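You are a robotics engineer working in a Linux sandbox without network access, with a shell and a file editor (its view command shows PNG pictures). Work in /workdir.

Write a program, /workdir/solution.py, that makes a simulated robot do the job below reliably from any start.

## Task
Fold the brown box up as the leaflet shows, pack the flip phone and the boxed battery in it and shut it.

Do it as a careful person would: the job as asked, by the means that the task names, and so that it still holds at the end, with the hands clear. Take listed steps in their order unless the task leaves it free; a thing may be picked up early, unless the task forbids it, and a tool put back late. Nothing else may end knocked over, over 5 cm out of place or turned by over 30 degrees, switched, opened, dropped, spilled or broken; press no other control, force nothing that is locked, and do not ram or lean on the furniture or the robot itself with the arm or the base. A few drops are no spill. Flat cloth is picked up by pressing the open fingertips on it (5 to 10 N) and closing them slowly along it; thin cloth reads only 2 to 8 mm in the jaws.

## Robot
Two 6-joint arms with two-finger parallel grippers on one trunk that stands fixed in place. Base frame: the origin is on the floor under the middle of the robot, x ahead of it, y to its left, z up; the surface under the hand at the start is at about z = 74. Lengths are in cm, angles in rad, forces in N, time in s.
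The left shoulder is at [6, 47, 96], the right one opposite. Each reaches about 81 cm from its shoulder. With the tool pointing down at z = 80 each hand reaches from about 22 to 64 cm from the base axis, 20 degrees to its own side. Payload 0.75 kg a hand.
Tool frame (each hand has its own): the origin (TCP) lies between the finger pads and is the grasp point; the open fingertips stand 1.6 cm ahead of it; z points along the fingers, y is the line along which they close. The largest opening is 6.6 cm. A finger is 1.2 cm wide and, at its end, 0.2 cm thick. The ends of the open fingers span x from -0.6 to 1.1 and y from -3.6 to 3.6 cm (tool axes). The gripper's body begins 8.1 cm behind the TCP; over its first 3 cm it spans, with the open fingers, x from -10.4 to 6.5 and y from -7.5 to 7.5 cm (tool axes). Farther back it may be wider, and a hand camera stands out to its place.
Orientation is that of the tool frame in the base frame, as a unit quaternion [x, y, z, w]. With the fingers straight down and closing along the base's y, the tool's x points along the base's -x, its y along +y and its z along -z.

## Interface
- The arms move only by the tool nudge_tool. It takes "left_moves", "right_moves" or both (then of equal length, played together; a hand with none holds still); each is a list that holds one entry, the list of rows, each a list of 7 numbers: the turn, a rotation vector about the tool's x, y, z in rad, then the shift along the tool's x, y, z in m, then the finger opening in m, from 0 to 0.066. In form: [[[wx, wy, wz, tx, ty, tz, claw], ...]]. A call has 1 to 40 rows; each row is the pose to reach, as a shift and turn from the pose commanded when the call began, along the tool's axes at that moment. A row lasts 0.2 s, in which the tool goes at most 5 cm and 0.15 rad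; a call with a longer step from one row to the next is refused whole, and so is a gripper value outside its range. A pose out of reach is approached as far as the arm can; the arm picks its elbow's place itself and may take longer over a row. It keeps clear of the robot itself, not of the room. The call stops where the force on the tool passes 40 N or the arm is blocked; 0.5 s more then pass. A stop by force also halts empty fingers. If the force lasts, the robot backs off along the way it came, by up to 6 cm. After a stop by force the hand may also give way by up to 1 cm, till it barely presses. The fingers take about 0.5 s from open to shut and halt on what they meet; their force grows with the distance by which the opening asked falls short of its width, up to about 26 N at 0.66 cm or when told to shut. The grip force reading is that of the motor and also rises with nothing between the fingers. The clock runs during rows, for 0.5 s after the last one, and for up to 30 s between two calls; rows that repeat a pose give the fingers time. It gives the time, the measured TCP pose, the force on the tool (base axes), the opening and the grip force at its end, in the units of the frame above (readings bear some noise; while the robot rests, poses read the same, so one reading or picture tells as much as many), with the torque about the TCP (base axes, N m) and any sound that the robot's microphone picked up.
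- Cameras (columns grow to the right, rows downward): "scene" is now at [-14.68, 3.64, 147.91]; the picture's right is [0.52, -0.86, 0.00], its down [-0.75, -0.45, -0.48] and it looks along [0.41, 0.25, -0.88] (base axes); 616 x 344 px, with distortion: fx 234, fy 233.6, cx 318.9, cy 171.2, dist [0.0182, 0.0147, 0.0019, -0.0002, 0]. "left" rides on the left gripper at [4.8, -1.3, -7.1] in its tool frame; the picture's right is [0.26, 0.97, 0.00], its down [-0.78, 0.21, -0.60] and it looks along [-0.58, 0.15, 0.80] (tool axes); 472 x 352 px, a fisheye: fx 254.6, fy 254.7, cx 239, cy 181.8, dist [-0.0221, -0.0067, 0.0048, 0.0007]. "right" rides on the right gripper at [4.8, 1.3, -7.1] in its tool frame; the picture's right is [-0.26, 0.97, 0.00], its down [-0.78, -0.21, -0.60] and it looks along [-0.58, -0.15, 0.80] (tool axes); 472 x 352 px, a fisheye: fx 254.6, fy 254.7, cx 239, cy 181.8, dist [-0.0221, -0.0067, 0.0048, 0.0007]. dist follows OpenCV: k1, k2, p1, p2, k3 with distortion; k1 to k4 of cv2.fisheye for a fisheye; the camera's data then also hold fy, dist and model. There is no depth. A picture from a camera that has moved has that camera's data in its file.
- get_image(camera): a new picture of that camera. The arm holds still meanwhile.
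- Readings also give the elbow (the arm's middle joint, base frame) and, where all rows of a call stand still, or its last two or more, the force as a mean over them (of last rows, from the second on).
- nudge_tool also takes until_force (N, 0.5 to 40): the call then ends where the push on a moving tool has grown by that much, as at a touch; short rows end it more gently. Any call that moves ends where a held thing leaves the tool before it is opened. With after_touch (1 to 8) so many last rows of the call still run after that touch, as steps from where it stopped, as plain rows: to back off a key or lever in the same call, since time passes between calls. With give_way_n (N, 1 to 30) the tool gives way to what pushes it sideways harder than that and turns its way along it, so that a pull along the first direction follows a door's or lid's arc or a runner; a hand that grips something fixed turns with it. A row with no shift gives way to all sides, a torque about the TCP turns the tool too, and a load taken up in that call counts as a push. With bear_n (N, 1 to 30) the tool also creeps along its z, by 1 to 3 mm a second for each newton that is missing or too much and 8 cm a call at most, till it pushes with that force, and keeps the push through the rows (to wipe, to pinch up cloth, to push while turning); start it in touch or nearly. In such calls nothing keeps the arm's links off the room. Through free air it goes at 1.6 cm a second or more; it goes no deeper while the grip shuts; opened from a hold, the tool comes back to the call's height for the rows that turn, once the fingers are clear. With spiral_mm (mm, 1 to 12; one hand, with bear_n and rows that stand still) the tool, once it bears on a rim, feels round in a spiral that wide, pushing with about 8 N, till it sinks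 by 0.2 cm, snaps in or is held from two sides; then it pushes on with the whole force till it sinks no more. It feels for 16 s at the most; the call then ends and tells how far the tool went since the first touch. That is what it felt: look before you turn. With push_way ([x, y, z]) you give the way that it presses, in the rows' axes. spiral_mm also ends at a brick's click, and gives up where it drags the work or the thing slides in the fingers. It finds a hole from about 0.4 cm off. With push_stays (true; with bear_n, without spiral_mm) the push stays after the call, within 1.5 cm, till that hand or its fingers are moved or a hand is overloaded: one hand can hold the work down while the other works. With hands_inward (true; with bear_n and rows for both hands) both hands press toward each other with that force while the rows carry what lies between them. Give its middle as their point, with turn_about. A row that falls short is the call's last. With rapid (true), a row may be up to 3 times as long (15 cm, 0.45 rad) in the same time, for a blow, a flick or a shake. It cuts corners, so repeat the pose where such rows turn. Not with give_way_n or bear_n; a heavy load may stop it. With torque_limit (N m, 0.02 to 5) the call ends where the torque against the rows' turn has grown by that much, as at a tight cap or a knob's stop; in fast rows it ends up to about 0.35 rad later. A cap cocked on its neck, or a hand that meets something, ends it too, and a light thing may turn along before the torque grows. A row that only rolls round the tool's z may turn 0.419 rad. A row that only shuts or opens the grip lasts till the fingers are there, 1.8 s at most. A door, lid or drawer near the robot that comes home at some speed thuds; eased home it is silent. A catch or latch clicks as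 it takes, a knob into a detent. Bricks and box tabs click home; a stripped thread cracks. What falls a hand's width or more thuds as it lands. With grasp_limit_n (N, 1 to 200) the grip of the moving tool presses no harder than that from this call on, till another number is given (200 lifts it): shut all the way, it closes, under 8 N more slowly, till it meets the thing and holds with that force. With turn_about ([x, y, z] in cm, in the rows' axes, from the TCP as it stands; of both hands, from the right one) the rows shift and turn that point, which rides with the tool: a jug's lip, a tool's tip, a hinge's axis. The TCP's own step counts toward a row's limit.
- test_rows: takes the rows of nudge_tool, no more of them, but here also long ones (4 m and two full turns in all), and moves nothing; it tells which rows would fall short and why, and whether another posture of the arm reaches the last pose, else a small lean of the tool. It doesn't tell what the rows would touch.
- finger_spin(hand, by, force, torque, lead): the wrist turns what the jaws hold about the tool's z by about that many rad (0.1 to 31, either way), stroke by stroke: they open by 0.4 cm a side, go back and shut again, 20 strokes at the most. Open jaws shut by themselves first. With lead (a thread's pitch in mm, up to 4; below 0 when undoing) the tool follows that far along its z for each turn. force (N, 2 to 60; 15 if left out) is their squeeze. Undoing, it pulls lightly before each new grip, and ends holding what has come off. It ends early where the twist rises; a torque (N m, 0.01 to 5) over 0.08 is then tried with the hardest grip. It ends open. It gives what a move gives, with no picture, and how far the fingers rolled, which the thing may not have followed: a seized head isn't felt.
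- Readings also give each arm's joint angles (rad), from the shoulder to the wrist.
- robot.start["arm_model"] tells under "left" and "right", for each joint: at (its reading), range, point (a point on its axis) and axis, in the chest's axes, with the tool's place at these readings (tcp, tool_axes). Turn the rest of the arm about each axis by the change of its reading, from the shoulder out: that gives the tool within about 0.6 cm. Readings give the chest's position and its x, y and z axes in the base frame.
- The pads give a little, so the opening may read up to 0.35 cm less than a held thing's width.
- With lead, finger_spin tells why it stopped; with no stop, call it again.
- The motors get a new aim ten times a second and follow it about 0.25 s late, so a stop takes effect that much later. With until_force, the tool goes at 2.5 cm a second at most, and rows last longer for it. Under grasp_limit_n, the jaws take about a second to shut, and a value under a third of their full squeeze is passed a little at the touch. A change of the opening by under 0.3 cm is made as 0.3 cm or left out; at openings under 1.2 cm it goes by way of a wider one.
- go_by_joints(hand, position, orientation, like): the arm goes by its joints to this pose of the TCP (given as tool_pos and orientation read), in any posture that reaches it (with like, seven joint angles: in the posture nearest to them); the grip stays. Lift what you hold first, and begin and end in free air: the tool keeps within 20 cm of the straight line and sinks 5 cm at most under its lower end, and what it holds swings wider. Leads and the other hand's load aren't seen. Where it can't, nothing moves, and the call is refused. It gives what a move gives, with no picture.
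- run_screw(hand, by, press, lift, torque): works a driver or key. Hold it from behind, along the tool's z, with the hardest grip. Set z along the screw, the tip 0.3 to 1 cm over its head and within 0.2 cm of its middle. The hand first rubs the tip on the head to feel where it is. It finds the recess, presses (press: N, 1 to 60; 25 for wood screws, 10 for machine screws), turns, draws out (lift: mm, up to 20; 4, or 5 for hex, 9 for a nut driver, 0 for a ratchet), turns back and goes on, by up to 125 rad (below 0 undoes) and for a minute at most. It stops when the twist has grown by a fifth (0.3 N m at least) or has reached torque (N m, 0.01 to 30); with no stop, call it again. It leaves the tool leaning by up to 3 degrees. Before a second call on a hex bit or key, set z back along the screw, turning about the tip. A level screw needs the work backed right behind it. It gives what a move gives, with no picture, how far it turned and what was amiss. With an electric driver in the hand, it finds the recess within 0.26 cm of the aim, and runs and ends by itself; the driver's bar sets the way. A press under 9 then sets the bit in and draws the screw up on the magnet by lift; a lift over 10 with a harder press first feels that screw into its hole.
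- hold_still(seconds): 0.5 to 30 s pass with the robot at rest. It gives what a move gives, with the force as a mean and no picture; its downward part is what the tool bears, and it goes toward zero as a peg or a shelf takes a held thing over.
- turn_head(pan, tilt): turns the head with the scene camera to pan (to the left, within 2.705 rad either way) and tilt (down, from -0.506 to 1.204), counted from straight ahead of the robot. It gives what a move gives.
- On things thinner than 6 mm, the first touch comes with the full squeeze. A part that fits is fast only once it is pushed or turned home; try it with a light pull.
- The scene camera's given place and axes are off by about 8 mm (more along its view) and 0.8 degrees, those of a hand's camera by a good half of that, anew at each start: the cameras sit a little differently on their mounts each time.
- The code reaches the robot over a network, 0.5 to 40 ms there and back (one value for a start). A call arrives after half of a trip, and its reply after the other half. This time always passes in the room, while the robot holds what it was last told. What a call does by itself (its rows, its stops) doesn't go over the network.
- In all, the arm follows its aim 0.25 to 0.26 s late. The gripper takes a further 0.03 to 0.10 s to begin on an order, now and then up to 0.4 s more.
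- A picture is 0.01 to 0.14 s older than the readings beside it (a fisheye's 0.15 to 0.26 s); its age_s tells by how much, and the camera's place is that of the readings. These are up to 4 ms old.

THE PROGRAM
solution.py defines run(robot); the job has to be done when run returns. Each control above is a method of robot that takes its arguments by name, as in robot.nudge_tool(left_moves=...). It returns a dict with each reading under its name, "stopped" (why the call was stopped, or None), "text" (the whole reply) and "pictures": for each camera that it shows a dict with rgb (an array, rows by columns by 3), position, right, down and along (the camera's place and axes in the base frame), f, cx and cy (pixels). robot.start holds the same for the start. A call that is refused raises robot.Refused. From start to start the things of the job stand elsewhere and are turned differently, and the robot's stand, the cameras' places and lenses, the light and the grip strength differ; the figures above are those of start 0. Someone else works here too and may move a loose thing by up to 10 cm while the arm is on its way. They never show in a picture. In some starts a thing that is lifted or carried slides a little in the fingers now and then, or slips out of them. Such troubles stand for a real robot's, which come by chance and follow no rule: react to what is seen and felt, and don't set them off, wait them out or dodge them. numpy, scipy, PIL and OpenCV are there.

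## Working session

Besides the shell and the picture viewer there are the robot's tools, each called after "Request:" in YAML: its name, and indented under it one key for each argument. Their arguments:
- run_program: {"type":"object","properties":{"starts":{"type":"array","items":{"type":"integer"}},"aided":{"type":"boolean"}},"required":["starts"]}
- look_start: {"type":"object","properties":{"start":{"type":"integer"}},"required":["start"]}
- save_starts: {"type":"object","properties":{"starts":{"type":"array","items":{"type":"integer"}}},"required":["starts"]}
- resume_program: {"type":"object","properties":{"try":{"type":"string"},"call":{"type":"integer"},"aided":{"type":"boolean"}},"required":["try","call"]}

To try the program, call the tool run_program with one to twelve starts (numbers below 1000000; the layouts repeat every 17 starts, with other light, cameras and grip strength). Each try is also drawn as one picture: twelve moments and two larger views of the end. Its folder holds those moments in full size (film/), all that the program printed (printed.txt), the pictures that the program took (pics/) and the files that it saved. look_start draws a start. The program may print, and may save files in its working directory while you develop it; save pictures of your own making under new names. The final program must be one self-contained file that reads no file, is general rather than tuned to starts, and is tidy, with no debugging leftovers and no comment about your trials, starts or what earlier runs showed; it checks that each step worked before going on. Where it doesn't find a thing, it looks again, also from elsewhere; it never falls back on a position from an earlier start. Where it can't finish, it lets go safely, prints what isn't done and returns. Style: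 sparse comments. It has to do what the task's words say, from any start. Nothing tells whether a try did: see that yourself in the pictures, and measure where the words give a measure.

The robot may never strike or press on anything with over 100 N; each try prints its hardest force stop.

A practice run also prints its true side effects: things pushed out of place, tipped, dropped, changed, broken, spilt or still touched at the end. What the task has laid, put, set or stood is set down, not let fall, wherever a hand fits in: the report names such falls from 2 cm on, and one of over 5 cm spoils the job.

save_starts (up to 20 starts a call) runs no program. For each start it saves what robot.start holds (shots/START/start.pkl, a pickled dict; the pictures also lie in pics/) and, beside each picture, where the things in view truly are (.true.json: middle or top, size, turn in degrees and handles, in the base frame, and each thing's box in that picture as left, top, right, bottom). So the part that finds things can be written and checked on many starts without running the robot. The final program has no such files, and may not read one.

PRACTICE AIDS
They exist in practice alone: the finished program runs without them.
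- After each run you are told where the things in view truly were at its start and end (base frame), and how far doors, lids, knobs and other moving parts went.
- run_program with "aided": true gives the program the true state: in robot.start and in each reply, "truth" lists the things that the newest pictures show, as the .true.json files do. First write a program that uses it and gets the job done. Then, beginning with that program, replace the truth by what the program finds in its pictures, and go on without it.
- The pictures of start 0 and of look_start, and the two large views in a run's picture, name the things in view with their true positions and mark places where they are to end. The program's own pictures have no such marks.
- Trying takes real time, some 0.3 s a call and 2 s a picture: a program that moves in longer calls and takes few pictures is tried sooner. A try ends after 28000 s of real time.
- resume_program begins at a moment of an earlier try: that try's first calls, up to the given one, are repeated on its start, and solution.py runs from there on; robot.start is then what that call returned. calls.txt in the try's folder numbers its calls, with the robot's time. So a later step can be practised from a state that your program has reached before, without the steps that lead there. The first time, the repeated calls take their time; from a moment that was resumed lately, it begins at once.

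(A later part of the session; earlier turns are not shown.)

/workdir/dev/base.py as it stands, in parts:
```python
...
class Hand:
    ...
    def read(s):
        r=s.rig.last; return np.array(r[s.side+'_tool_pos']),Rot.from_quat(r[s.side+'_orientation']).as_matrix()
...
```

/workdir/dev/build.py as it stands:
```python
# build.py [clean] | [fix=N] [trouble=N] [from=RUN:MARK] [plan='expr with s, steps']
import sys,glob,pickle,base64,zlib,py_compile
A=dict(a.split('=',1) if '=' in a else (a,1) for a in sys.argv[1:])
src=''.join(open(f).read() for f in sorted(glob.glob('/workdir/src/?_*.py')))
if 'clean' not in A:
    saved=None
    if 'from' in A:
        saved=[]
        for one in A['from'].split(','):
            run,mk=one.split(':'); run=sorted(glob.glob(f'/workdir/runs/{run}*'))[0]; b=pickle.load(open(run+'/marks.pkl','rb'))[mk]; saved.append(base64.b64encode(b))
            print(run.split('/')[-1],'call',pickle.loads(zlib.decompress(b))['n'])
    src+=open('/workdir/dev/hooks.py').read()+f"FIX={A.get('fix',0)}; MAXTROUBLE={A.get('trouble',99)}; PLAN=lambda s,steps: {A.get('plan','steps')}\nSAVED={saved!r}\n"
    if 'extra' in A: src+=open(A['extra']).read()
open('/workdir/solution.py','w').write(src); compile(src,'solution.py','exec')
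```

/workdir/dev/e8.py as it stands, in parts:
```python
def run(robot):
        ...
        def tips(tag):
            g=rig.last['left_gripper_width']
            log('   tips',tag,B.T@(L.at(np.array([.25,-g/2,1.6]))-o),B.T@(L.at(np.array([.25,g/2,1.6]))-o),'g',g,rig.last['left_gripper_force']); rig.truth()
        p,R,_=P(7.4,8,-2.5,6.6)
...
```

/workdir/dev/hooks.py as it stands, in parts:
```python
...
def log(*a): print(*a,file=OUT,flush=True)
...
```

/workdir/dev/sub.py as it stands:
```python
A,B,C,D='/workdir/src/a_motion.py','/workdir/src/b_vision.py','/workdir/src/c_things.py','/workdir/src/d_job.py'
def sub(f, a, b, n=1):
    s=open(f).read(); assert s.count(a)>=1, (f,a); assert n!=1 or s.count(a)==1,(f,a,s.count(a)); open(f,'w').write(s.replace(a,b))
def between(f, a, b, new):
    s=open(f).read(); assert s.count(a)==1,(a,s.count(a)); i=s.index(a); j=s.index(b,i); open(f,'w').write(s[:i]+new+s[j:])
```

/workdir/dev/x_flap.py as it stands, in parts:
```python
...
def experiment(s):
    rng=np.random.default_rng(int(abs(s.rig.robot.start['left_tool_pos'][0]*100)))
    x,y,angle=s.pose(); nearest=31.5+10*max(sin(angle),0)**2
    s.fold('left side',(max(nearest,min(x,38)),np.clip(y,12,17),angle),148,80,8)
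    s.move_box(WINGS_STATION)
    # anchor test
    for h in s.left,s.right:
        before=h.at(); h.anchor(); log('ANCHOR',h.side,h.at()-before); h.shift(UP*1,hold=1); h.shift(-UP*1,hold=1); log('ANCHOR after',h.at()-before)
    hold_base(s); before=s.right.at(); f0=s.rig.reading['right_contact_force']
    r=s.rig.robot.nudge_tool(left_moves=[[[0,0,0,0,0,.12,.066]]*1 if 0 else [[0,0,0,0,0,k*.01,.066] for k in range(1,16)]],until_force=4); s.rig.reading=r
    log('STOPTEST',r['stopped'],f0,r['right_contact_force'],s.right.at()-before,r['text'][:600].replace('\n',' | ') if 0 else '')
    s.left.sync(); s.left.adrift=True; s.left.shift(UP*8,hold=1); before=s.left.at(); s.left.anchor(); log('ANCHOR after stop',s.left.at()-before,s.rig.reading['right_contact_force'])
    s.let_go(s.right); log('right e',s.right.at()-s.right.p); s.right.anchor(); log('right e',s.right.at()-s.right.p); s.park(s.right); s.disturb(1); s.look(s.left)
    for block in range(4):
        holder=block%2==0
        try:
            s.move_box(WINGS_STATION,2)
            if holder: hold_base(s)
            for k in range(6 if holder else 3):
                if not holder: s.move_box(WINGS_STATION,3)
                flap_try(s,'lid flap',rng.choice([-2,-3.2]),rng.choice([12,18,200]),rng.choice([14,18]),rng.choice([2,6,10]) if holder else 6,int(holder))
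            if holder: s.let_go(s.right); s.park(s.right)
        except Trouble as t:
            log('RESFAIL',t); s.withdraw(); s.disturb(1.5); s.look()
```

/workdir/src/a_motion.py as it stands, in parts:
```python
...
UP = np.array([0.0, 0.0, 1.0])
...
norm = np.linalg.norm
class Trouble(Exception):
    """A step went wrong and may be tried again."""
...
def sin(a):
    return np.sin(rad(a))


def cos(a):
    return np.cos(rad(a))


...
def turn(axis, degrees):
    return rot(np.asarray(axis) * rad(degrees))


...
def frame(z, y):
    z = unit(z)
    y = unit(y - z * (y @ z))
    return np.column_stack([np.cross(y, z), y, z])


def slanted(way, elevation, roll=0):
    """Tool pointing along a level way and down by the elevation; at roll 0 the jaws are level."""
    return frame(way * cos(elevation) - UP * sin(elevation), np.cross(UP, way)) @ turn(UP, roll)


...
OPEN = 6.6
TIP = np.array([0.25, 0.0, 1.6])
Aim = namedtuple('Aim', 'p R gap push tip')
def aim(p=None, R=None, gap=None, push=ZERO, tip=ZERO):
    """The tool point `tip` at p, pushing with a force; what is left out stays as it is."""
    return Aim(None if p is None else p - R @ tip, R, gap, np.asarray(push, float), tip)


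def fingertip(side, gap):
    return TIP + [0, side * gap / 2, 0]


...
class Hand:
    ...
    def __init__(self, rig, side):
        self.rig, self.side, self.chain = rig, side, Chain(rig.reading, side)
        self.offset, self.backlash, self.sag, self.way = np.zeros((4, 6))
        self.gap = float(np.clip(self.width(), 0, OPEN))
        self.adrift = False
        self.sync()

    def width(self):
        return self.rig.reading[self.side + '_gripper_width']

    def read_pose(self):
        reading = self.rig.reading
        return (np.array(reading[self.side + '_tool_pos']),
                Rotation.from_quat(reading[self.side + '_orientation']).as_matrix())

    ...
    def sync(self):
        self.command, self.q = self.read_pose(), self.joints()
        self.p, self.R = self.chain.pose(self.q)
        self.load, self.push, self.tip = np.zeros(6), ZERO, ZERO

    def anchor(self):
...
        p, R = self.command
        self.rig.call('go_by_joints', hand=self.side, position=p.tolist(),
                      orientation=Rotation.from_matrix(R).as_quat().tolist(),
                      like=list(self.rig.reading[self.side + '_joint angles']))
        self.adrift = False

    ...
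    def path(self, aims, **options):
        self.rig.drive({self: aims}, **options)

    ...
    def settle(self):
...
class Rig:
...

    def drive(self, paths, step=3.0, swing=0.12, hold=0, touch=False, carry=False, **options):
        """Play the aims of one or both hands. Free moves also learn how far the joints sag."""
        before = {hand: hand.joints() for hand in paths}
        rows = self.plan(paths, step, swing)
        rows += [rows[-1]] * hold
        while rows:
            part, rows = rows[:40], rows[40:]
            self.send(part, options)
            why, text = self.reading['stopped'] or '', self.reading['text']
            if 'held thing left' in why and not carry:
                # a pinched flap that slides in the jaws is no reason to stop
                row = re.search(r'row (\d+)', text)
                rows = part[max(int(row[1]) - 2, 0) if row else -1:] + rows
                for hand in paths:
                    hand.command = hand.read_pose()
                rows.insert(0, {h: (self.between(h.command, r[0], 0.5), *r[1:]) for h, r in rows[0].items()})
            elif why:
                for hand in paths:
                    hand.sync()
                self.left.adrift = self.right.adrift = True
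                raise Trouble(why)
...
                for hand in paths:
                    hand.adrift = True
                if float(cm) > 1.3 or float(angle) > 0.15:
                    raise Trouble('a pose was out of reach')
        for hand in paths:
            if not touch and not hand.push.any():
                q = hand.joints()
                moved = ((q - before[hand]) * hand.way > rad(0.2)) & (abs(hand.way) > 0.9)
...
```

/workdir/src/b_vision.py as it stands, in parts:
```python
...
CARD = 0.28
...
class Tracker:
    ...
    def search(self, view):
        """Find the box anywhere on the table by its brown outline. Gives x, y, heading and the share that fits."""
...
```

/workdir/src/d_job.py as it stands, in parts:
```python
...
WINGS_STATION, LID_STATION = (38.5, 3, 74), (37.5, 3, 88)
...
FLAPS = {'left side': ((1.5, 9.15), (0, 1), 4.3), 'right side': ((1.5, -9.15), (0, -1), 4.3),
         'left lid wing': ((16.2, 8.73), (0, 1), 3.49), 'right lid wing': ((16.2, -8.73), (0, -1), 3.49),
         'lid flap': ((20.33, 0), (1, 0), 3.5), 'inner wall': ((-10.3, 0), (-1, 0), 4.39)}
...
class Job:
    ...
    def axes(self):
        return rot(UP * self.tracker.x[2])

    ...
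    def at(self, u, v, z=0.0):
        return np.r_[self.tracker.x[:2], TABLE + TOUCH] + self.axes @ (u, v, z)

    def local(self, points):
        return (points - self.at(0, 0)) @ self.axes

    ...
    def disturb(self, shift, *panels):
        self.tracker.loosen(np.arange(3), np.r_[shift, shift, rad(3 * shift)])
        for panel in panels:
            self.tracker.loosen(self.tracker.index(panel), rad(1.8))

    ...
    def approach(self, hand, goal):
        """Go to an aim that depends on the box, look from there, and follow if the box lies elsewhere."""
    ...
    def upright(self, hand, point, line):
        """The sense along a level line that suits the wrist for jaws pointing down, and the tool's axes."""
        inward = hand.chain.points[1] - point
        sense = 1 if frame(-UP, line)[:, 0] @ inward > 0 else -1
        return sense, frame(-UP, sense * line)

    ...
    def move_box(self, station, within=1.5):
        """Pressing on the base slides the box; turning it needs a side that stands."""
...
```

```bash
cd /workdir && grep MARK runs/046_start6/out.txt | head -14; python3 - <<'EOF'
exec(open('/workdir/dev/sub.py').read())
between(A,"            why, text = self.reading['stopped']","            for cm, angle in","""            why, text = self.reading['stopped'], self.reading['text']
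            if why and 'held thing left' in why and not carry:
                # a pinched flap that slides in the jaws is no reason to stop
                row = re.search(r'row (\\d+)', text)
                rows = self.resumed(part[max(int(row[1]) - 2, 0) if row else -1:] + rows)
            elif why:
                for hand in self.left, self.right:
                    hand.sync()
                raise Trouble(why)
""")
sub(A,"""    def drive(self, paths,""","""    def resumed(self, rows):
        \"\"\"Rows that go on after a stop, which has reset the commands of both hands to where they are.\"\"\"
        still = {h: (h.command, Aim(h.p, h.R, h.gap, h.push, h.tip), (h.q, h.load, h.way))
                 for h in (self.left, self.right)}
        rows = [{**still, **row} for row in rows]
        for hand in still:
            hand.command = hand.read_pose()
        return [{h: (self.between(h.command, r[0], 0.5), *r[1:]) for h, r in rows[0].items()}] + rows

    def drive(self, paths,""")
sub(A,"        self.adrift = False\n        self.sync()","        self.adrift = True\n        self.sync()")
sub(A,'''"""Rows are relative, so the command is given anew in full after a call that left it in doubt."""''','''"""Rows are relative, so the command is given in full at first and after a call that left it in doubt."""''')
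EOF
cat > dev/x_flap2.py <<'EOF'
exec(open('/workdir/dev/x_flap.py').read()) if 0 else None
def flap_fine(self,first,limit,press,back,pre,top=3,name='lid flap',single=True):
    hand=self.left
    crease,way,length=FLAPS[name]; sense=self.upright(hand,self.at(*crease),self.axes@(*way,0))[0]
    def jaws(s,z,lean,gap,asked=None,down=0,back=0):
        out=self.axes@(*way,0); R=turn(np.cross(out,UP),lean)@frame(-UP,sense*out)
        return aim(self.at(*crease,z)+out*s,R,gap if asked is None else np.clip(asked,0,OPEN),-UP*down-out*back,fingertip(-sense,gap))
    def felt():
        gap=hand.width(); return (hand.at(fingertip(-sense,gap))-self.at(*crease))@self.axes@(*way,0),gap
    def span(lean): return -s*cos(lean)+np.sqrt(max(length**2-(s*sin(lean))**2,0))
    s=length+.55-OPEN; edge=length
    if norm(jaws(s,6.5,0,OPEN).p-hand.p)>2.5: self.approach(hand,lambda: jaws(s,6.5,0,OPEN))
    hand.path([jaws(s,1.2,first,OPEN)]); hand.settle(); a0=ST['ang'].get(name,0)
    def G(tag):
        g=hand.width(); i,o=(self.local(hand.at(fingertip(k*sense,g))) for k in(-1,1))
        log('   FINE %-8s g%.2f %4.1fN a%4.1f l%4.1f in %.2f %.2f out %.2f %.2f lean %.1f'%(tag,g,self.rig.reading['left_gripper_force'],ST['ang'][name],ST['ang']['lid'],i[0]-20.33,i[2],o[0]-20.33,o[2],np.degrees(np.arctan2(o[2]-i[2],g))))
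    log('RES',first,limit,press,back,pre,'a0 %.1f'%a0)
    hand.path([jaws(s,CARD,first,OPEN),jaws(s,CARD,first,OPEN,down=12)],step=.6); self.disturb(.8); G('down')
    hand.path([jaws(s,CARD,first,edge-s,edge-s-.7,press,back)],hold=3,grasp_limit_n=200); s,gap=felt(); G('shut')
    if pre: hand.path([jaws(s,CARD,first,span(first),span(first)-1.3,press,back)],hold=4,grasp_limit_n=limit); s,gap=felt(); G('pre')
    leans=np.arange(first+1,top,1.)
    if single:
        for f in leans: hand.path([jaws(s,CARD,f,span(f),span(f)-1.3,press,back)],grasp_limit_n=limit); G('%.1f'%f)
    else: hand.path([jaws(s,CARD,f,span(f),span(f)-1.3,press,back) for f in leans],hold=1,grasp_limit_n=limit); G('end')
    hand.path([jaws(s,CARD,top/2,OPEN,down=8),jaws(s,CARD+.5,2,OPEN),jaws(s,6.5,0,OPEN)],touch=True,hold=2)
def hold_base(s):
    hand=s.right
    tip=lambda z,forward=0,down=0: aim(s.at(-4,0,CARD+z),slanted(s.U,50,90),0,s.U*forward-UP*down,TIP)
    s.approach(hand,lambda: tip(6)); hand.path([tip(1)]); hand.settle(); hand.path([tip(0),tip(0,0,12),tip(0,3,20)],step=.6); s.disturb(.2)
def experiment(s):
    s.move_box(WINGS_STATION,2); hold_base(s)
    for a in (-3.2,12,14,2,0),(-3.2,12,14,2,1),(-5,12,14,4,1),(-5,12,14,4,0),(-3.2,8,14,4,1):
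        flap_fine(s,*a)
    for a in (-3.2,12,14,2,0),(-3.2,12,14,2,1),(-5,12,14,4,1),(-5,12,14,4,0),(-3.2,8,14,4,1),(-6.5,12,14,6,1),(-5,8,14,6,1),(-5,18,14,6,1):
        flap_fine(s,*a,single=False)
EOF
```

```text
MARK survey.0 0 t=0
MARK clear_table.0 42 t=53
MARK fold_ls.0 66 t=79
MARK move_box.0 66 t=79
MARK move_box.1 78 t=95
MARK move_box.2 87 t=109
MARK move_box.3 109 t=138
MARK move_box.4 116 t=150
MARK move_box.5 128 t=176
MARK move_box.6 141 t=201
MARK move_box.7 176 t=248
MARK move_box.8 248 t=331
MARK move_box.9 248 t=331
MARK move_box.10 260 t=343
```

```bash
cd /workdir && sed -i 's/^exec(open.*//' dev/x_flap2.py && python3 dev/build.py fix=8 trouble=0 from=046_start6:move_box.6 extra=dev/x_flap2.py plan='(("x",lambda: experiment(s)),)'
```

```text
046_start6 call 141
```

Request:
resume_program:
  try: "046_start6"
  call: 141
  aided: true

```text
start 6: the program ran to its end; ended at 387 s after 148 calls; force stops 0; side effects: none; picture: runs/047_start6/film.png
truly, at the start (base frame, cm): brown box middle [37.3, 15.5, 74.1], turned -87.0 degrees; flip phone middle [42.1, 42.7, 74.9], turned -9.0 degrees; brown box inside top [37.5, 15.5, 74.3], turned -87.0 degrees; boxed battery middle [35.1, -5.7, 74.8], turned -18.0 degrees; brown box left side middle [36.7, 26.8, 74.1], turned to 0.0 degrees (shut 90.0, open 0.0); brown box right front ear middle [29.9, 3.8, 74.1], turned to -0.0 degrees (shut 90.0, open 0.0); brown box left front ear middle [28.7, 26.3, 74.1], turned to -0.0 degrees (shut 90.0, open 0.0); brown box left back ear middle [44.5, 27.2, 74.1], turned to 0.0 degrees (shut 90.0, open 0.0); brown box right side middle [37.9, 4.2, 74.1], turned to 0.0 degrees (shut 90.0, open 0.0); brown box wall top middle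 [27.0, 14.9, 74.1], turned to -0.0 degrees (shut 90.0, open 0.0); brown box front wall middle [29.5, 15.1, 74.1], turned to -0.0 degrees (shut 90.0, open 0.0); brown box inner wall middle [24.6, 14.8, 74.1], turned to -0.0 degrees (shut 90.0, open 0.0); brown box right back ear middle [45.7, 4.6, 74.1], turned to 0.0 degrees (shut 90.0, open 0.0); brown box left lid wing middle [52.1, 26.5, 74.1], turned to 0.0 degrees (shut 90.0, open 0.0); brown box back wall middle [45.1, 15.9, 74.1], turned to -0.0 degrees (shut 90.0, open 0.0); brown box right lid wing middle [53.2, 6.1, 74.1], turned to 0.0 degrees (shut 90.0, open 0.0)
truly, at the end (base frame, cm): brown box middle [38.2, 3.0, 74.1], turned -16.0 degrees; flip phone middle [42.1, 42.7, 74.9], turned -9.0 degrees; brown box inside top [38.2, 3.2, 74.3], turned -16.0 degrees; boxed battery middle [50.7, -13.5, 74.8], turned -1.0 degrees; red charging lead middle [34.0, -30.9, 74.2]; brown box inner wall middle [34.7, -9.3, 74.2], turned to -0.0 degrees (shut 90.0, open 0.0); red small plug middle [47.1, -27.7, 74.4], turned -90.0 degrees; brown box wall top middle [35.4, -6.9, 74.2], turned to -0.0 degrees (shut 90.0, open 0.0); red large plug middle [47.2, -34.1, 74.4], turned -90.0 degrees; brown box front wall middle [36.0, -4.5, 74.2], turned to 0.6 degrees (shut 90.0, open 0.0); brown box left front ear middle [26.6, -2.0, 76.3], turned to -12.3 degrees (shut 90.0, open 0.0); yellow charging lead middle [34.0, -43.7, 74.2]; brown box right front ear middle [46.9, -7.8, 74.2], turned to 0.9 degrees (shut 90.0, open 0.0); brown box lid flap middle [44.1, 24.2, 74.2], turned to 1.0 degrees (shut 90.0, open 0.0); yellow small plug middle [47.1, -40.5, 74.4], turned -90.0 degrees; brown box left lid wing middle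 [32.5, 20.6, 74.2], turned to 0.2 degrees (shut 90.0, open 0.0)
truly, parts that move: brown box left side turns from 90 (shut) to 0 (open) degrees: 0 at the start, 0 to 148.6 on the way, 88.1 at the end; brown box right front ear turns from 90 (shut) to 0 (open) degrees: -0 at the start, -0 to 1 on the way, 0.9 at the end; brown box left front ear turns from 90 (shut) to 0 (open) degrees: -0 at the start, -28.6 to 0.2 on the way, -12.3 at the end; brown box left back ear turns from 90 (shut) to 0 (open) degrees: 0 at the start, -29.2 to 0.3 on the way, -12.6 at the end; brown box right side turns from 90 (shut) to 0 (open) degrees: 0 at the start, 0 to 0.6 on the way, 0.5 at the end; brown box wall top turns from 90 (shut) to 0 (open) degrees: -0 at the start, -0 to -0 on the way, -0 at the end; brown box front wall turns from 90 (shut) to 0 (open) degrees: -0 at the start, -0 to 0.8 on the way, 0.6 at the end; brown box inner wall turns from 90 (shut) to 0 (open) degrees: -0 at the start, -0 to -0 on the way, -0 at the end
```

```bash
cd /workdir && grep -E "^RES|FINE" runs/047_start6/out.txt | sed 's/   FINE//'
```

```text
RES -3.2 12 14 2 0 a0 -0.0
 down     g6.53  0.0N a 0.0 l-0.0 in -2.44 0.15 out 4.08 -0.13 lean -2.4
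 shut     g5.51  6.3N a 0.1 l-0.0 in -2.02 0.11 out 3.48 -0.11 lean -2.2
 -2.2     g5.50  9.7N a 1.4 l-0.0 in -2.10 0.10 out 3.40 -0.06 lean -1.6
 -1.2     g5.50  9.4N a 3.1 l-0.0 in -2.10 0.09 out 3.40 0.03 lean -0.6
 -0.2     g5.48  9.3N a 4.1 l-0.0 in -2.10 0.10 out 3.38 0.09 lean -0.0
 0.8      g5.48 10.0N a 5.6 l-0.0 in -2.11 0.11 out 3.37 0.20 lean 0.9
 1.8      g5.46  9.8N a 7.3 l-0.0 in -2.08 0.10 out 3.38 0.30 lean 2.2
 2.8      g5.45 10.0N a 8.2 l-0.0 in -2.08 0.10 out 3.36 0.37 lean 2.8
RES -3.2 12 14 2 1 a0 0.5
 down     g6.60  0.1N a 0.5 l-0.0 in -2.50 0.14 out 4.10 -0.12 lean -2.3
 shut     g5.63  7.4N a 0.2 l-0.0 in -2.14 0.10 out 3.48 -0.13 lean -2.3
 pre      g5.63  9.7N a 0.1 l-0.0 in -2.21 0.10 out 3.41 -0.14 lean -2.4
 -2.2     g5.62 10.1N a 1.9 l-0.0 in -2.21 0.09 out 3.40 -0.06 lean -1.5
 -1.2     g5.62  9.8N a 2.7 l-0.0 in -2.22 0.10 out 3.39 0.01 lean -1.0
 -0.2     g5.62  9.9N a 4.6 l-0.0 in -2.23 0.10 out 3.39 0.11 lean 0.1
 0.8      g5.60 10.0N a 6.1 l-0.0 in -2.22 0.10 out 3.38 0.20 lean 1.1
 1.8      g5.59  9.6N a 7.6 l-0.0 in -2.24 0.10 out 3.35 0.30 lean 2.1
 2.8      g5.58  9.5N a 8.7 l-0.0 in -2.24 0.10 out 3.34 0.38 lean 2.9
RES -5 12 14 4 1 a0 0.5
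 down     g6.50  0.1N a 0.5 l-0.0 in -2.62 0.26 out 3.86 -0.15 lean -3.6
 shut     g5.56  5.6N a 0.5 l-0.0 in -1.61 0.26 out 3.94 -0.14 lean -4.1
 pre      g4.32  4.0N a 0.5 l-0.0 in -0.81 0.21 out 3.50 -0.16 lean -4.8
 -4.0     g3.55  4.3N a 0.5 l-0.0 in -0.24 0.10 out 3.30 -0.17 lean -4.3
 -3.0     g3.34 10.3N a 1.8 l-0.0 in 0.04 0.07 out 3.37 -0.12 lean -3.3
 -2.0     g3.31  9.4N a 2.2 l-0.0 in 0.06 0.08 out 3.36 -0.08 lean -2.8
 -1.0     g3.31  9.8N a 3.3 l-0.1 in 0.04 0.09 out 3.35 -0.01 lean -1.6
 0.0      g3.30  9.0N a 4.3 l-0.1 in 0.05 0.10 out 3.35 0.07 lean -0.6
 1.0      g3.31  9.7N a 5.2 l-0.1 in 0.07 0.08 out 3.38 0.10 lean 0.3
 2.0      g3.30  9.5N a 5.9 l-0.1 in 0.07 0.08 out 3.37 0.13 lean 0.9
RES -5 12 14 4 0 a0 1.2
 down     g6.55  0.0N a 1.2 l-0.0 in -2.42 0.32 out 4.11 -0.10 lean -3.6
 shut     g5.50  5.5N a 1.2 l-0.0 in -1.43 0.20 out 4.06 -0.16 lean -3.7
 -4.0     g4.34  2.4N a 1.1 l-0.0 in -1.00 0.12 out 3.33 -0.18 lean -4.0
 -3.0     g3.83  6.7N a 2.5 l-0.0 in -0.44 0.10 out 3.38 -0.10 lean -3.1
 -2.0     g3.77  5.2N a 3.1 l-0.0 in -0.39 0.10 out 3.38 -0.06 lean -2.4
 -1.0     g3.77  5.4N a 4.1 l-0.0 in -0.40 0.12 out 3.37 0.02 lean -1.5
 0.0      g3.77  5.0N a 4.9 l-0.0 in -0.42 0.12 out 3.34 0.08 lean -0.7
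 1.0      g3.77  5.1N a 5.8 l-0.0 in -0.42 0.12 out 3.35 0.13 lean 0.2
 2.0      g3.77  5.1N a 7.2 l-0.0 in -0.42 0.11 out 3.35 0.21 lean 1.4
RES -3.2 8 14 4 1 a0 0.7
 down     g6.60  1.3N a 0.7 l-0.0 in -2.39 0.15 out 4.21 -0.12 lean -2.3
 shut     g5.52  3.4N a 0.0 l-0.0 in -2.04 0.11 out 3.47 -0.14 lean -2.6
 pre      g4.58  7.3N a 0.2 l-0.0 in -1.21 0.13 out 3.36 -0.12 lean -3.2
 -2.2     g4.56  6.7N a 0.6 l-0.0 in -1.27 0.09 out 3.29 -0.16 lean -3.1
 -1.2     g4.40  6.9N a 2.4 l-0.0 in -1.05 0.08 out 3.35 -0.05 lean -1.7
 -0.2     g4.40  7.2N a 3.3 l-0.0 in -1.05 0.09 out 3.35 0.01 lean -1.0
 0.8      g4.40  6.5N a 4.6 l-0.0 in -1.03 0.10 out 3.37 0.10 lean 0.0
 1.8      g4.39  6.7N a 6.1 l-0.0 in -1.03 0.10 out 3.36 0.19 lean 1.2
 2.8      g4.39  6.6N a 6.7 l-0.0 in -1.03 0.10 out 3.36 0.23 lean 1.7
RES -3.2 12 14 2 0 a0 0.9
 down     g6.60  0.5N a 0.9 l-0.0 in -2.72 0.15 out 3.87 -0.12 lean -2.4
 shut     g5.64  7.5N a 0.8 l-0.0 in -2.15 0.11 out 3.48 -0.12 lean -2.3
 end      g5.58  9.8N a 8.6 l-0.0 in -2.22 0.11 out 3.36 0.36 lean 2.6
RES -3.2 12 14 2 1 a0 0.4
 down     g6.60  0.5N a 0.4 l-0.0 in -2.29 0.16 out 4.30 -0.12 lean -2.5
 shut     g5.34  0.0N a 0.4 l-0.0 in -1.80 0.12 out 3.54 -0.10 lean -2.4
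 pre      g5.06  8.3N a 0.1 l-0.0 in -1.62 0.09 out 3.44 -0.16 lean -2.8
 end      g4.80 10.2N a 8.1 l-0.0 in -1.42 0.10 out 3.38 0.33 lean 2.7
RES -5 12 14 4 1 a0 0.5
 down     g6.55  0.1N a 0.5 l-0.0 in -2.28 0.28 out 4.26 -0.13 lean -3.6
 shut     g5.52  5.7N a 0.5 l-0.0 in -1.21 0.21 out 4.30 -0.16 lean -3.8
 pre      g4.36  3.4N a 0.5 l-0.0 in -0.50 0.20 out 3.84 -0.18 lean -5.0
 end      g3.58  9.7N a 5.5 l-0.1 in -0.21 0.11 out 3.37 0.14 lean 0.5
RES -5 12 14 4 0 a0 0.4
 down     g6.53  0.1N a 0.4 l-0.0 in -2.47 0.29 out 4.05 -0.13 lean -3.7
 shut     g5.50  5.9N a 0.4 l-0.0 in -1.46 0.23 out 4.03 -0.17 lean -4.2
 end      g4.80  9.6N a 6.7 l-0.0 in -1.43 0.10 out 3.37 0.21 lean 1.4
RES -3.2 8 14 4 1 a0 0.8
 down     g6.60  0.3N a 0.8 l-0.0 in -2.48 0.13 out 4.11 -0.12 lean -2.2
 shut     g5.65  9.7N a 0.3 l-0.0 in -2.16 0.10 out 3.49 -0.16 lean -2.6
 pre      g5.33  5.7N a 0.2 l-0.0 in -1.92 0.11 out 3.40 -0.16 lean -2.9
 end      g5.26  5.9N a 8.0 l-0.0 in -1.90 0.08 out 3.36 0.29 lean 2.2
RES -6.5 12 14 6 1 a0 0.5
 down     g6.53  0.0N a 0.5 l-0.0 in -2.51 0.44 out 3.99 -0.13 lean -5.0
 shut     g5.53  6.7N a 0.5 l-0.0 in -1.71 0.47 out 3.79 -0.14 lean -6.3
 pre      g4.60  4.6N a 0.5 l-0.0 in -1.18 0.41 out 3.38 -0.15 lean -7.0
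 end      g3.77 12.9N a 6.3 l-0.1 in -0.42 0.12 out 3.35 0.19 lean 1.1
RES -5 8 14 6 1 a0 0.9
 down     g6.48  0.1N a 0.9 l-0.0 in -2.61 0.32 out 3.85 -0.13 lean -3.9
 shut     g5.54  5.7N a 0.9 l-0.0 in -2.01 0.34 out 3.51 -0.14 lean -5.0
 pre      g5.53  4.8N a 0.8 l-0.0 in -2.10 0.38 out 3.40 -0.15 lean -5.5
 end      g5.18  9.3N a 5.7 l-0.0 in -1.84 0.12 out 3.33 0.15 lean 0.3
RES -5 18 14 6 1 a0 0.9
 down     g6.50  0.1N a 0.9 l-0.0 in -2.52 0.30 out 3.96 -0.13 lean -3.7
 shut     g5.48  6.1N a 0.9 l-0.0 in -1.86 0.34 out 3.60 -0.17 lean -5.3
 pre      g4.24  5.4N a 0.7 l-0.0 in -0.84 0.26 out 3.38 -0.15 lean -5.6
 end      g3.31 10.0N a 5.8 l-0.1 in -0.01 0.11 out 3.30 0.13 lean 0.4
```

```bash
cd /workdir && wc -l src/*.py dev/*.py && cat src/a_motion.py
```

```text
   361 src/a_motion.py
   450 src/b_vision.py
    58 src/c_things.py
   929 src/d_job.py
     1 dev/_saved.py
   161 dev/base.py
   132 dev/base_old.py
    14 dev/build.py
    31 dev/cam.py
    15 dev/e10.py
    22 dev/e11.py
    29 dev/e12.py
     8 dev/e13.py
    11 dev/e14.py
     7 dev/e15.py
     5 dev/e16.py
    12 dev/e17.py
    11 dev/e18.py
    18 dev/e19.py
    23 dev/e2.py
    22 dev/e20.py
     8 dev/e21.py
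    26 dev/e22.py
    13 dev/e23.py
     9 dev/e24.py
    28 dev/e3.py
    24 dev/e4.py
    24 dev/e5.py
    17 dev/e6.py
    18 dev/e7.py
    25 dev/e8.py
    10 dev/e9.py
    28 dev/fit1.py
    16 dev/fit2.py
    37 dev/fit3.py
    44 dev/flat.py
    14 dev/fr.py
    16 dev/fr2.py
    19 dev/g1.py
    12 dev/g2.py
     8 dev/g3.py
    49 dev/g4.py
    81 dev/geo0.py
   102 dev/hooks.py
    33 dev/kin.py
    14 dev/lib.py
    39 dev/looks.py
    83 dev/mock.py
    44 dev/mock_old.py
     3 dev/off.py
    53 dev/p1.py
   222 dev/p2.py
    11 dev/res.py
    11 dev/saved.py
    16 dev/sheet.py
     5 dev/sub.py
    17 dev/t_cal.py
    38 dev/t_cal2.py
     9 dev/x2.py
    52 dev/x_flap.py
    35 dev/x_flap2.py
    25 dev/x_pinch.py
    31 dev/x_pinch2.py
  3689 total
"""Fold the brown mailer box, pack the flip phone and the boxed battery, and shut it.

Lengths are in cm and angles in degrees, except joint angles and rotation vectors.
The box frame has u toward the lid, v to the left of that and z up from the table.
"""
import re
from collections import namedtuple
from contextlib import suppress

import cv2
import numpy as np
from scipy.optimize import minimize
from scipy.spatial.transform import Rotation

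TABLE = 74.0
UP = np.array([0.0, 0.0, 1.0])
ZERO = np.zeros(3)
rad = np.radians
norm = np.linalg.norm


class Trouble(Exception):
    """A step went wrong and may be tried again."""


class Failure(Exception):
    """The job cannot be finished."""


# ---------------------------------------------------------------- geometry

def sin(a):
    return np.sin(rad(a))


def cos(a):
    return np.cos(rad(a))


def wrap(a):
    return (a + 180) % 360 - 180


def unit(v):
    return np.asarray(v, float) / norm(v, axis=-1, keepdims=True)


def heading(a):
    return np.array([cos(a), sin(a), 0.0])


def rot(w):
    a = np.sqrt(w[0] * w[0] + w[1] * w[1] + w[2] * w[2])
    if a < 1e-12:
        return np.eye(3)
    K = np.array([[0, -w[2], w[1]], [w[2], 0, -w[0]], [-w[1], w[0], 0]]) / a
    return np.eye(3) + np.sin(a) * K + (1 - np.cos(a)) * K @ K


def turn(axis, degrees):
    return rot(np.asarray(axis) * rad(degrees))


def rotvec(R):
    if np.trace(R) < 2.9:
        return Rotation.from_matrix(R).as_rotvec()
    return np.array([R[2, 1] - R[1, 2], R[0, 2] - R[2, 0], R[1, 0] - R[0, 1]]) * (9 - np.trace(R)) / 12


def ortho(R):
    u, _, vt = np.linalg.svd(R)
    return u @ vt


def frame(z, y):
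    z = unit(z)
    y = unit(y - z * (y @ z))
    return np.column_stack([np.cross(y, z), y, z])


def slanted(way, elevation, roll=0):
    """Tool pointing along a level way and down by the elevation; at roll 0 the jaws are level."""
    return frame(way * cos(elevation) - UP * sin(elevation), np.cross(UP, way)) @ turn(UP, roll)


# ---------------------------------------------------------------- arms

JOINTS = [0, 1, 3, 4, 5, 6]
STIFFNESS = np.array([43, 265, 227, 10, 37, 10.4]) * 100
FRICTION = rad([0.25, 0.56, 0.52, 0.13, 0.15, 0.25])
OPEN = 6.6
TIP = np.array([0.25, 0.0, 1.6])

Aim = namedtuple('Aim', 'p R gap push tip')


def aim(p=None, R=None, gap=None, push=ZERO, tip=ZERO):
    """The tool point `tip` at p, pushing with a force; what is left out stays as it is."""
    return Aim(None if p is None else p - R @ tip, R, gap, np.asarray(push, float), tip)


def fingertip(side, gap):
    return TIP + [0, side * gap / 2, 0]


def lowest(p, R, gap):
    return min((p + R @ fingertip(side, gap))[2] for side in (-1, 1)) - TABLE


class Chain:
    def __init__(self, start, side):
        model, chest = start['arm_model'][side], np.array(start['chest position'])
        self.at = np.array(model['at'])[JOINTS]
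        self.range = np.array(model['range'])[JOINTS]
        self.points = np.array(model['point'])[JOINTS] + chest
        self.axes = unit(np.array(model['axis'])[JOINTS])
        self.tcp = np.array(model['tcp']) + chest
        self.R = ortho(np.array(model['tool_axes']).T)

    def forward(self, q):
        R, t = np.eye(3), ZERO
        points, axes = np.empty((6, 3)), np.empty((6, 3))
        for i in range(6):
            points[i], axes[i] = R @ self.points[i] + t, R @ self.axes[i]
            step = rot(axes[i] * (q[i] - self.at[i]))
            R, t = step @ R, step @ (t - points[i]) + points[i]
        return R @ self.tcp + t, R @ self.R, points, axes

    def pose(self, q):
        return self.forward(q)[:2]

    def torques(self, q, point, force):
        points, axes = self.forward(q)[2:]
        return np.cross(axes, point - points) @ force

    def inverse(self, p, R, q, rounds=60):
        for _ in range(rounds):
            at, axes_at, points, axes = self.forward(q)
            error = np.r_[p - at, 20 * rotvec(R @ axes_at.T)]
            if norm(error) < 2e-3:
                break
            J = np.vstack([np.cross(axes, at - points).T, 20 * axes.T])
            step = np.linalg.solve(J.T @ J + 0.3 * np.eye(6), J.T @ error)
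            q = np.clip(q + step * min(1, 0.3 / abs(step).max()), self.range[:, 0] + 0.03, self.range[:, 1] - 0.03)
        return q, norm(error)

    def posture(self, p, R, near):
        found = []
        for wrist in near[3:], (0, 1, 0), (0, 1, 2), (0, 1, -2), (1, 0.7, -2), (-1, 0.7, 2):
            q, error = self.inverse(p, R, np.r_[near[:3], wrist])
            if error < 0.02:
                found.append((abs(q - near).sum() + 3 * (abs(q[3]) > 1.9) + 3 * (q[4] < 0), q))
        return min(found, key=lambda f: f[0])[1] if found else None


class Hand:
    """Aims are true poses; the command lies beyond them by sag, friction, backlash and the wanted push."""

    def __init__(self, rig, side):
        self.rig, self.side, self.chain = rig, side, Chain(rig.reading, side)
        self.offset, self.backlash, self.sag, self.way = np.zeros((4, 6))
        self.gap = float(np.clip(self.width(), 0, OPEN))
        self.adrift = True
        self.sync()

    def width(self):
        return self.rig.reading[self.side + '_gripper_width']

    def read_pose(self):
        reading = self.rig.reading
        return (np.array(reading[self.side + '_tool_pos']),
                Rotation.from_quat(reading[self.side + '_orientation']).as_matrix())

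    def read_joints(self):
        q = np.array(self.rig.reading[self.side + '_joint angles'])[JOINTS]
        return self.chain.inverse(*self.read_pose(), q, 3)[0]

    def joints(self):
        return self.read_joints() + self.offset - self.backlash * self.way

    def at(self, tip=ZERO):
        p, R = self.chain.pose(self.joints())
        return p + R @ tip

    def sync(self):
        self.command, self.q = self.read_pose(), self.joints()
        self.p, self.R = self.chain.pose(self.q)
        self.load, self.push, self.tip = np.zeros(6), ZERO, ZERO

    def anchor(self):
        """Rows are relative, so the command is given in full at first and after a call that left it in doubt."""
        p, R = self.command
        self.rig.call('go_by_joints', hand=self.side, position=p.tolist(),
                      orientation=Rotation.from_matrix(R).as_quat().tolist(),
                      like=list(self.rig.reading[self.side + '_joint angles']))
        self.adrift = False

    def reach(self, a, near):
        """Joint angles for an aim; where the arm is too short, the tool leans toward the shoulder."""
        point = a.p + a.R @ a.tip
        axis = unit(np.cross(self.chain.points[1] - point, a.R[:, 2]))
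        for lean in range(0, 13, 2):
            leaning = aim(point, turn(axis, lean) @ a.R, a.gap, a.push, a.tip)
            q, error = self.chain.inverse(leaning.p, leaning.R, near)
            if error < 0.1:
                return leaning, q
        raise Trouble(f'the {self.side} hand cannot reach {point.round()}')

    def calibrate(self, offset, backlash):
        self.q = self.q + offset - self.offset - (backlash - self.backlash) * self.way
        self.offset, self.backlash = offset, backlash
        self.p, self.R = self.chain.pose(self.q)

    def path(self, aims, **options):
        self.rig.drive({self: aims}, **options)

    def shift(self, *steps, **options):
        self.path([aim(self.p + step, self.R) for step in steps], touch=True, **options)

    def settle(self):
        for _ in range(2):
            if norm(self.at() - self.p) < 0.15:
                break
            error = self.q - self.joints()
            large = abs(error) > rad(0.1)
            self.sag = self.sag + np.where(large & (error * self.way > 0), 0.6 * error, 0)
            self.way = np.where(large, np.sign(error), self.way)
            self.path([aim()])

    def travel(self, goal, height=6.5, **options):
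        """Go through free air with the fingertips at least so high over the table."""
        if norm(self.p - goal.p) < 4 and norm(rotvec(self.R @ goal.R.T)) < 0.4:
            return self.path([goal], hold=1, **options)
        rise = height - lowest(self.p, self.R, self.gap)
        if rise > 0.3:
            self.shift(UP * rise, **options)
        if self.adrift:
            with suppress(Trouble):
                self.anchor()
        above = max(0, height - lowest(goal.p, goal.R, goal.gap))
        end = self.chain.posture(goal.p + UP * above, goal.R, self.q)
        if end is None:
            raise Trouble(f'the {self.side} hand cannot reach {goal.p.round()}')
        aims = []
        for q in np.linspace(self.q, end, int(abs(end - self.q).max() / 0.1) + 2)[1:]:
            p, R = self.chain.pose(q)
            aims.append(aim(p + UP * max(0, height - lowest(p, R, goal.gap)), R, goal.gap))
        self.path(aims, step=4.0, swing=0.135, hold=1, **options)
        if above:
            self.path([goal], hold=1, **options)


class Rig:
    def __init__(self, robot):
        self.robot, self.reading, self.clicks = robot, robot.start, 0
        self.left, self.right = Hand(self, 'left'), Hand(self, 'right')

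    def call(self, name, **arguments):
        try:
            self.reading = getattr(self.robot, name)(**arguments)
        except self.robot.Refused as refusal:
            raise Trouble(f'{name} was refused: {refusal}')
        self.clicks += sum(line.count('click') for line in re.findall(r'heard:.*', self.reading['text']))

    def wait(self, seconds):
        self.call('hold_still', seconds=seconds)

    @staticmethod
    def interpolate(paths, step, swing):
        now = {hand: Aim(hand.p, hand.R, hand.gap, hand.push, hand.tip) for hand in paths}
        for k in range(max(map(len, paths.values()))):
            goal = {hand: Aim(*(old if new is None else new for new, old in zip(aims[min(k, len(aims) - 1)], now[hand])))
                    for hand, aims in paths.items()}
            count = max(1, *(int(np.ceil(max(norm(goal[h].p - a.p) / step, norm(rotvec(a.R.T @ goal[h].R)) / swing,
                                             norm(goal[h].push - a.push) / 8 - 1) - 1e-6)) for h, a in now.items()))
            for f in np.arange(1, count + 1) / count:
                row = {}
                for hand, a in now.items():
                    b = goal[hand]
                    R, tip = a.R @ rot(rotvec(a.R.T @ b.R) * f), a.tip + (b.tip - a.tip) * f
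                    point = (a.p + a.R @ a.tip) * (1 - f) + (b.p + b.R @ b.tip) * f
                    gap = a.gap + (b.gap - a.gap) * f
                    # narrow openings are asked for at once, as each change there goes by way of a wider one
                    gap = gap if gap > 1.3 else min(b.gap, 1.3)
                    row[hand] = Aim(point - R @ tip, R, gap, a.push + (b.push - a.push) * f, tip)
                yield row
            now = goal

    def plan(self, paths, step, swing):
        state = {hand: (hand.command, hand.q, hand.load, hand.way) for hand in paths}
        rows = []
        for aims in self.interpolate(paths, step, swing):
            before, count = dict(state), 1
            for hand in paths:
                last, q0, load0, way = state[hand]
                a, q = hand.reach(aims[hand], q0)
                aims[hand] = a
                load = hand.chain.torques(q, a.p + a.R @ a.tip, a.push) / STIFFNESS
                way = np.clip(way + (q + load - q0 - load0) / rad(0.12), -1, 1)
                p, R = hand.chain.pose(q - hand.offset + hand.sag + (FRICTION + hand.backlash) * way + load)
                state[hand] = (p, R), q, load, way
                count = max(count, int(norm(p - last[0]) / 4.9) + 1, int(norm(rotvec(last[1].T @ R)) / 0.147) + 1)
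            for f in np.arange(1, count + 1) / count:
                rows.append({h: (self.between(before[h][0], state[h][0], f), aims[h], state[h][1:]) for h in aims})
        return rows

    @staticmethod
    def between(a, b, f):
        return a[0] + (b[0] - a[0]) * f, a[1] @ rot(rotvec(a[1].T @ b[1]) * f)

    def send(self, rows, options):
        moves = {}
        for hand in rows[0]:
            p0, R0 = hand.command
            moves[hand.side + '_moves'] = [[
                np.r_[rotvec(R0.T @ R), R0.T @ (p - p0) / 100, np.clip(a.gap, 0, OPEN) / 100].tolist()
                for (p, R), a, _ in (row[hand] for row in rows)]]
        self.call('nudge_tool', **moves, **options)
        for hand, (command, a, state) in rows[-1].items():
            hand.command = command
            hand.p, hand.R, hand.gap, hand.push, hand.tip = a
            hand.q, hand.load, hand.way = state

    def resumed(self, rows):
        """Rows that go on after a stop, which has reset the commands of both hands to where they are."""
        still = {h: (h.command, Aim(h.p, h.R, h.gap, h.push, h.tip), (h.q, h.load, h.way))
                 for h in (self.left, self.right)}
        rows = [{**still, **row} for row in rows]
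        for hand in still:
            hand.command = hand.read_pose()
        return [{h: (self.between(h.command, r[0], 0.5), *r[1:]) for h, r in rows[0].items()}] + rows

    def drive(self, paths, step=3.0, swing=0.12, hold=0, touch=False, carry=False, **options):
        """Play the aims of one or both hands. Free moves also learn how far the joints sag."""
        before = {hand: hand.joints() for hand in paths}
        rows = self.plan(paths, step, swing)
        rows += [rows[-1]] * hold
        while rows:
            part, rows = rows[:40], rows[40:]
            self.send(part, options)
            why, text = self.reading['stopped'], self.reading['text']
            if why and 'held thing left' in why and not carry:
                # a pinched flap that slides in the jaws is no reason to stop
                row = re.search(r'row (\d+)', text)
                rows = self.resumed(part[max(int(row[1]) - 2, 0) if row else -1:] + rows)
            elif why:
                for hand in self.left, self.right:
                    hand.sync()
                raise Trouble(why)
            for cm, angle in re.findall(r'short by ([\d.]+) cm and ([\d.]+) rad', text):
                for hand in paths:
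                    hand.adrift = True
                if float(cm) > 1.3 or float(angle) > 0.15:
                    raise Trouble('a pose was out of reach')
        for hand in paths:
            if not touch and not hand.push.any():
                q = hand.joints()
                moved = ((q - before[hand]) * hand.way > rad(0.2)) & (abs(hand.way) > 0.9)
                hand.sag = np.clip(hand.sag + np.where(moved, 0.5 * (hand.q - q), 0), -0.06, 0.06)
```

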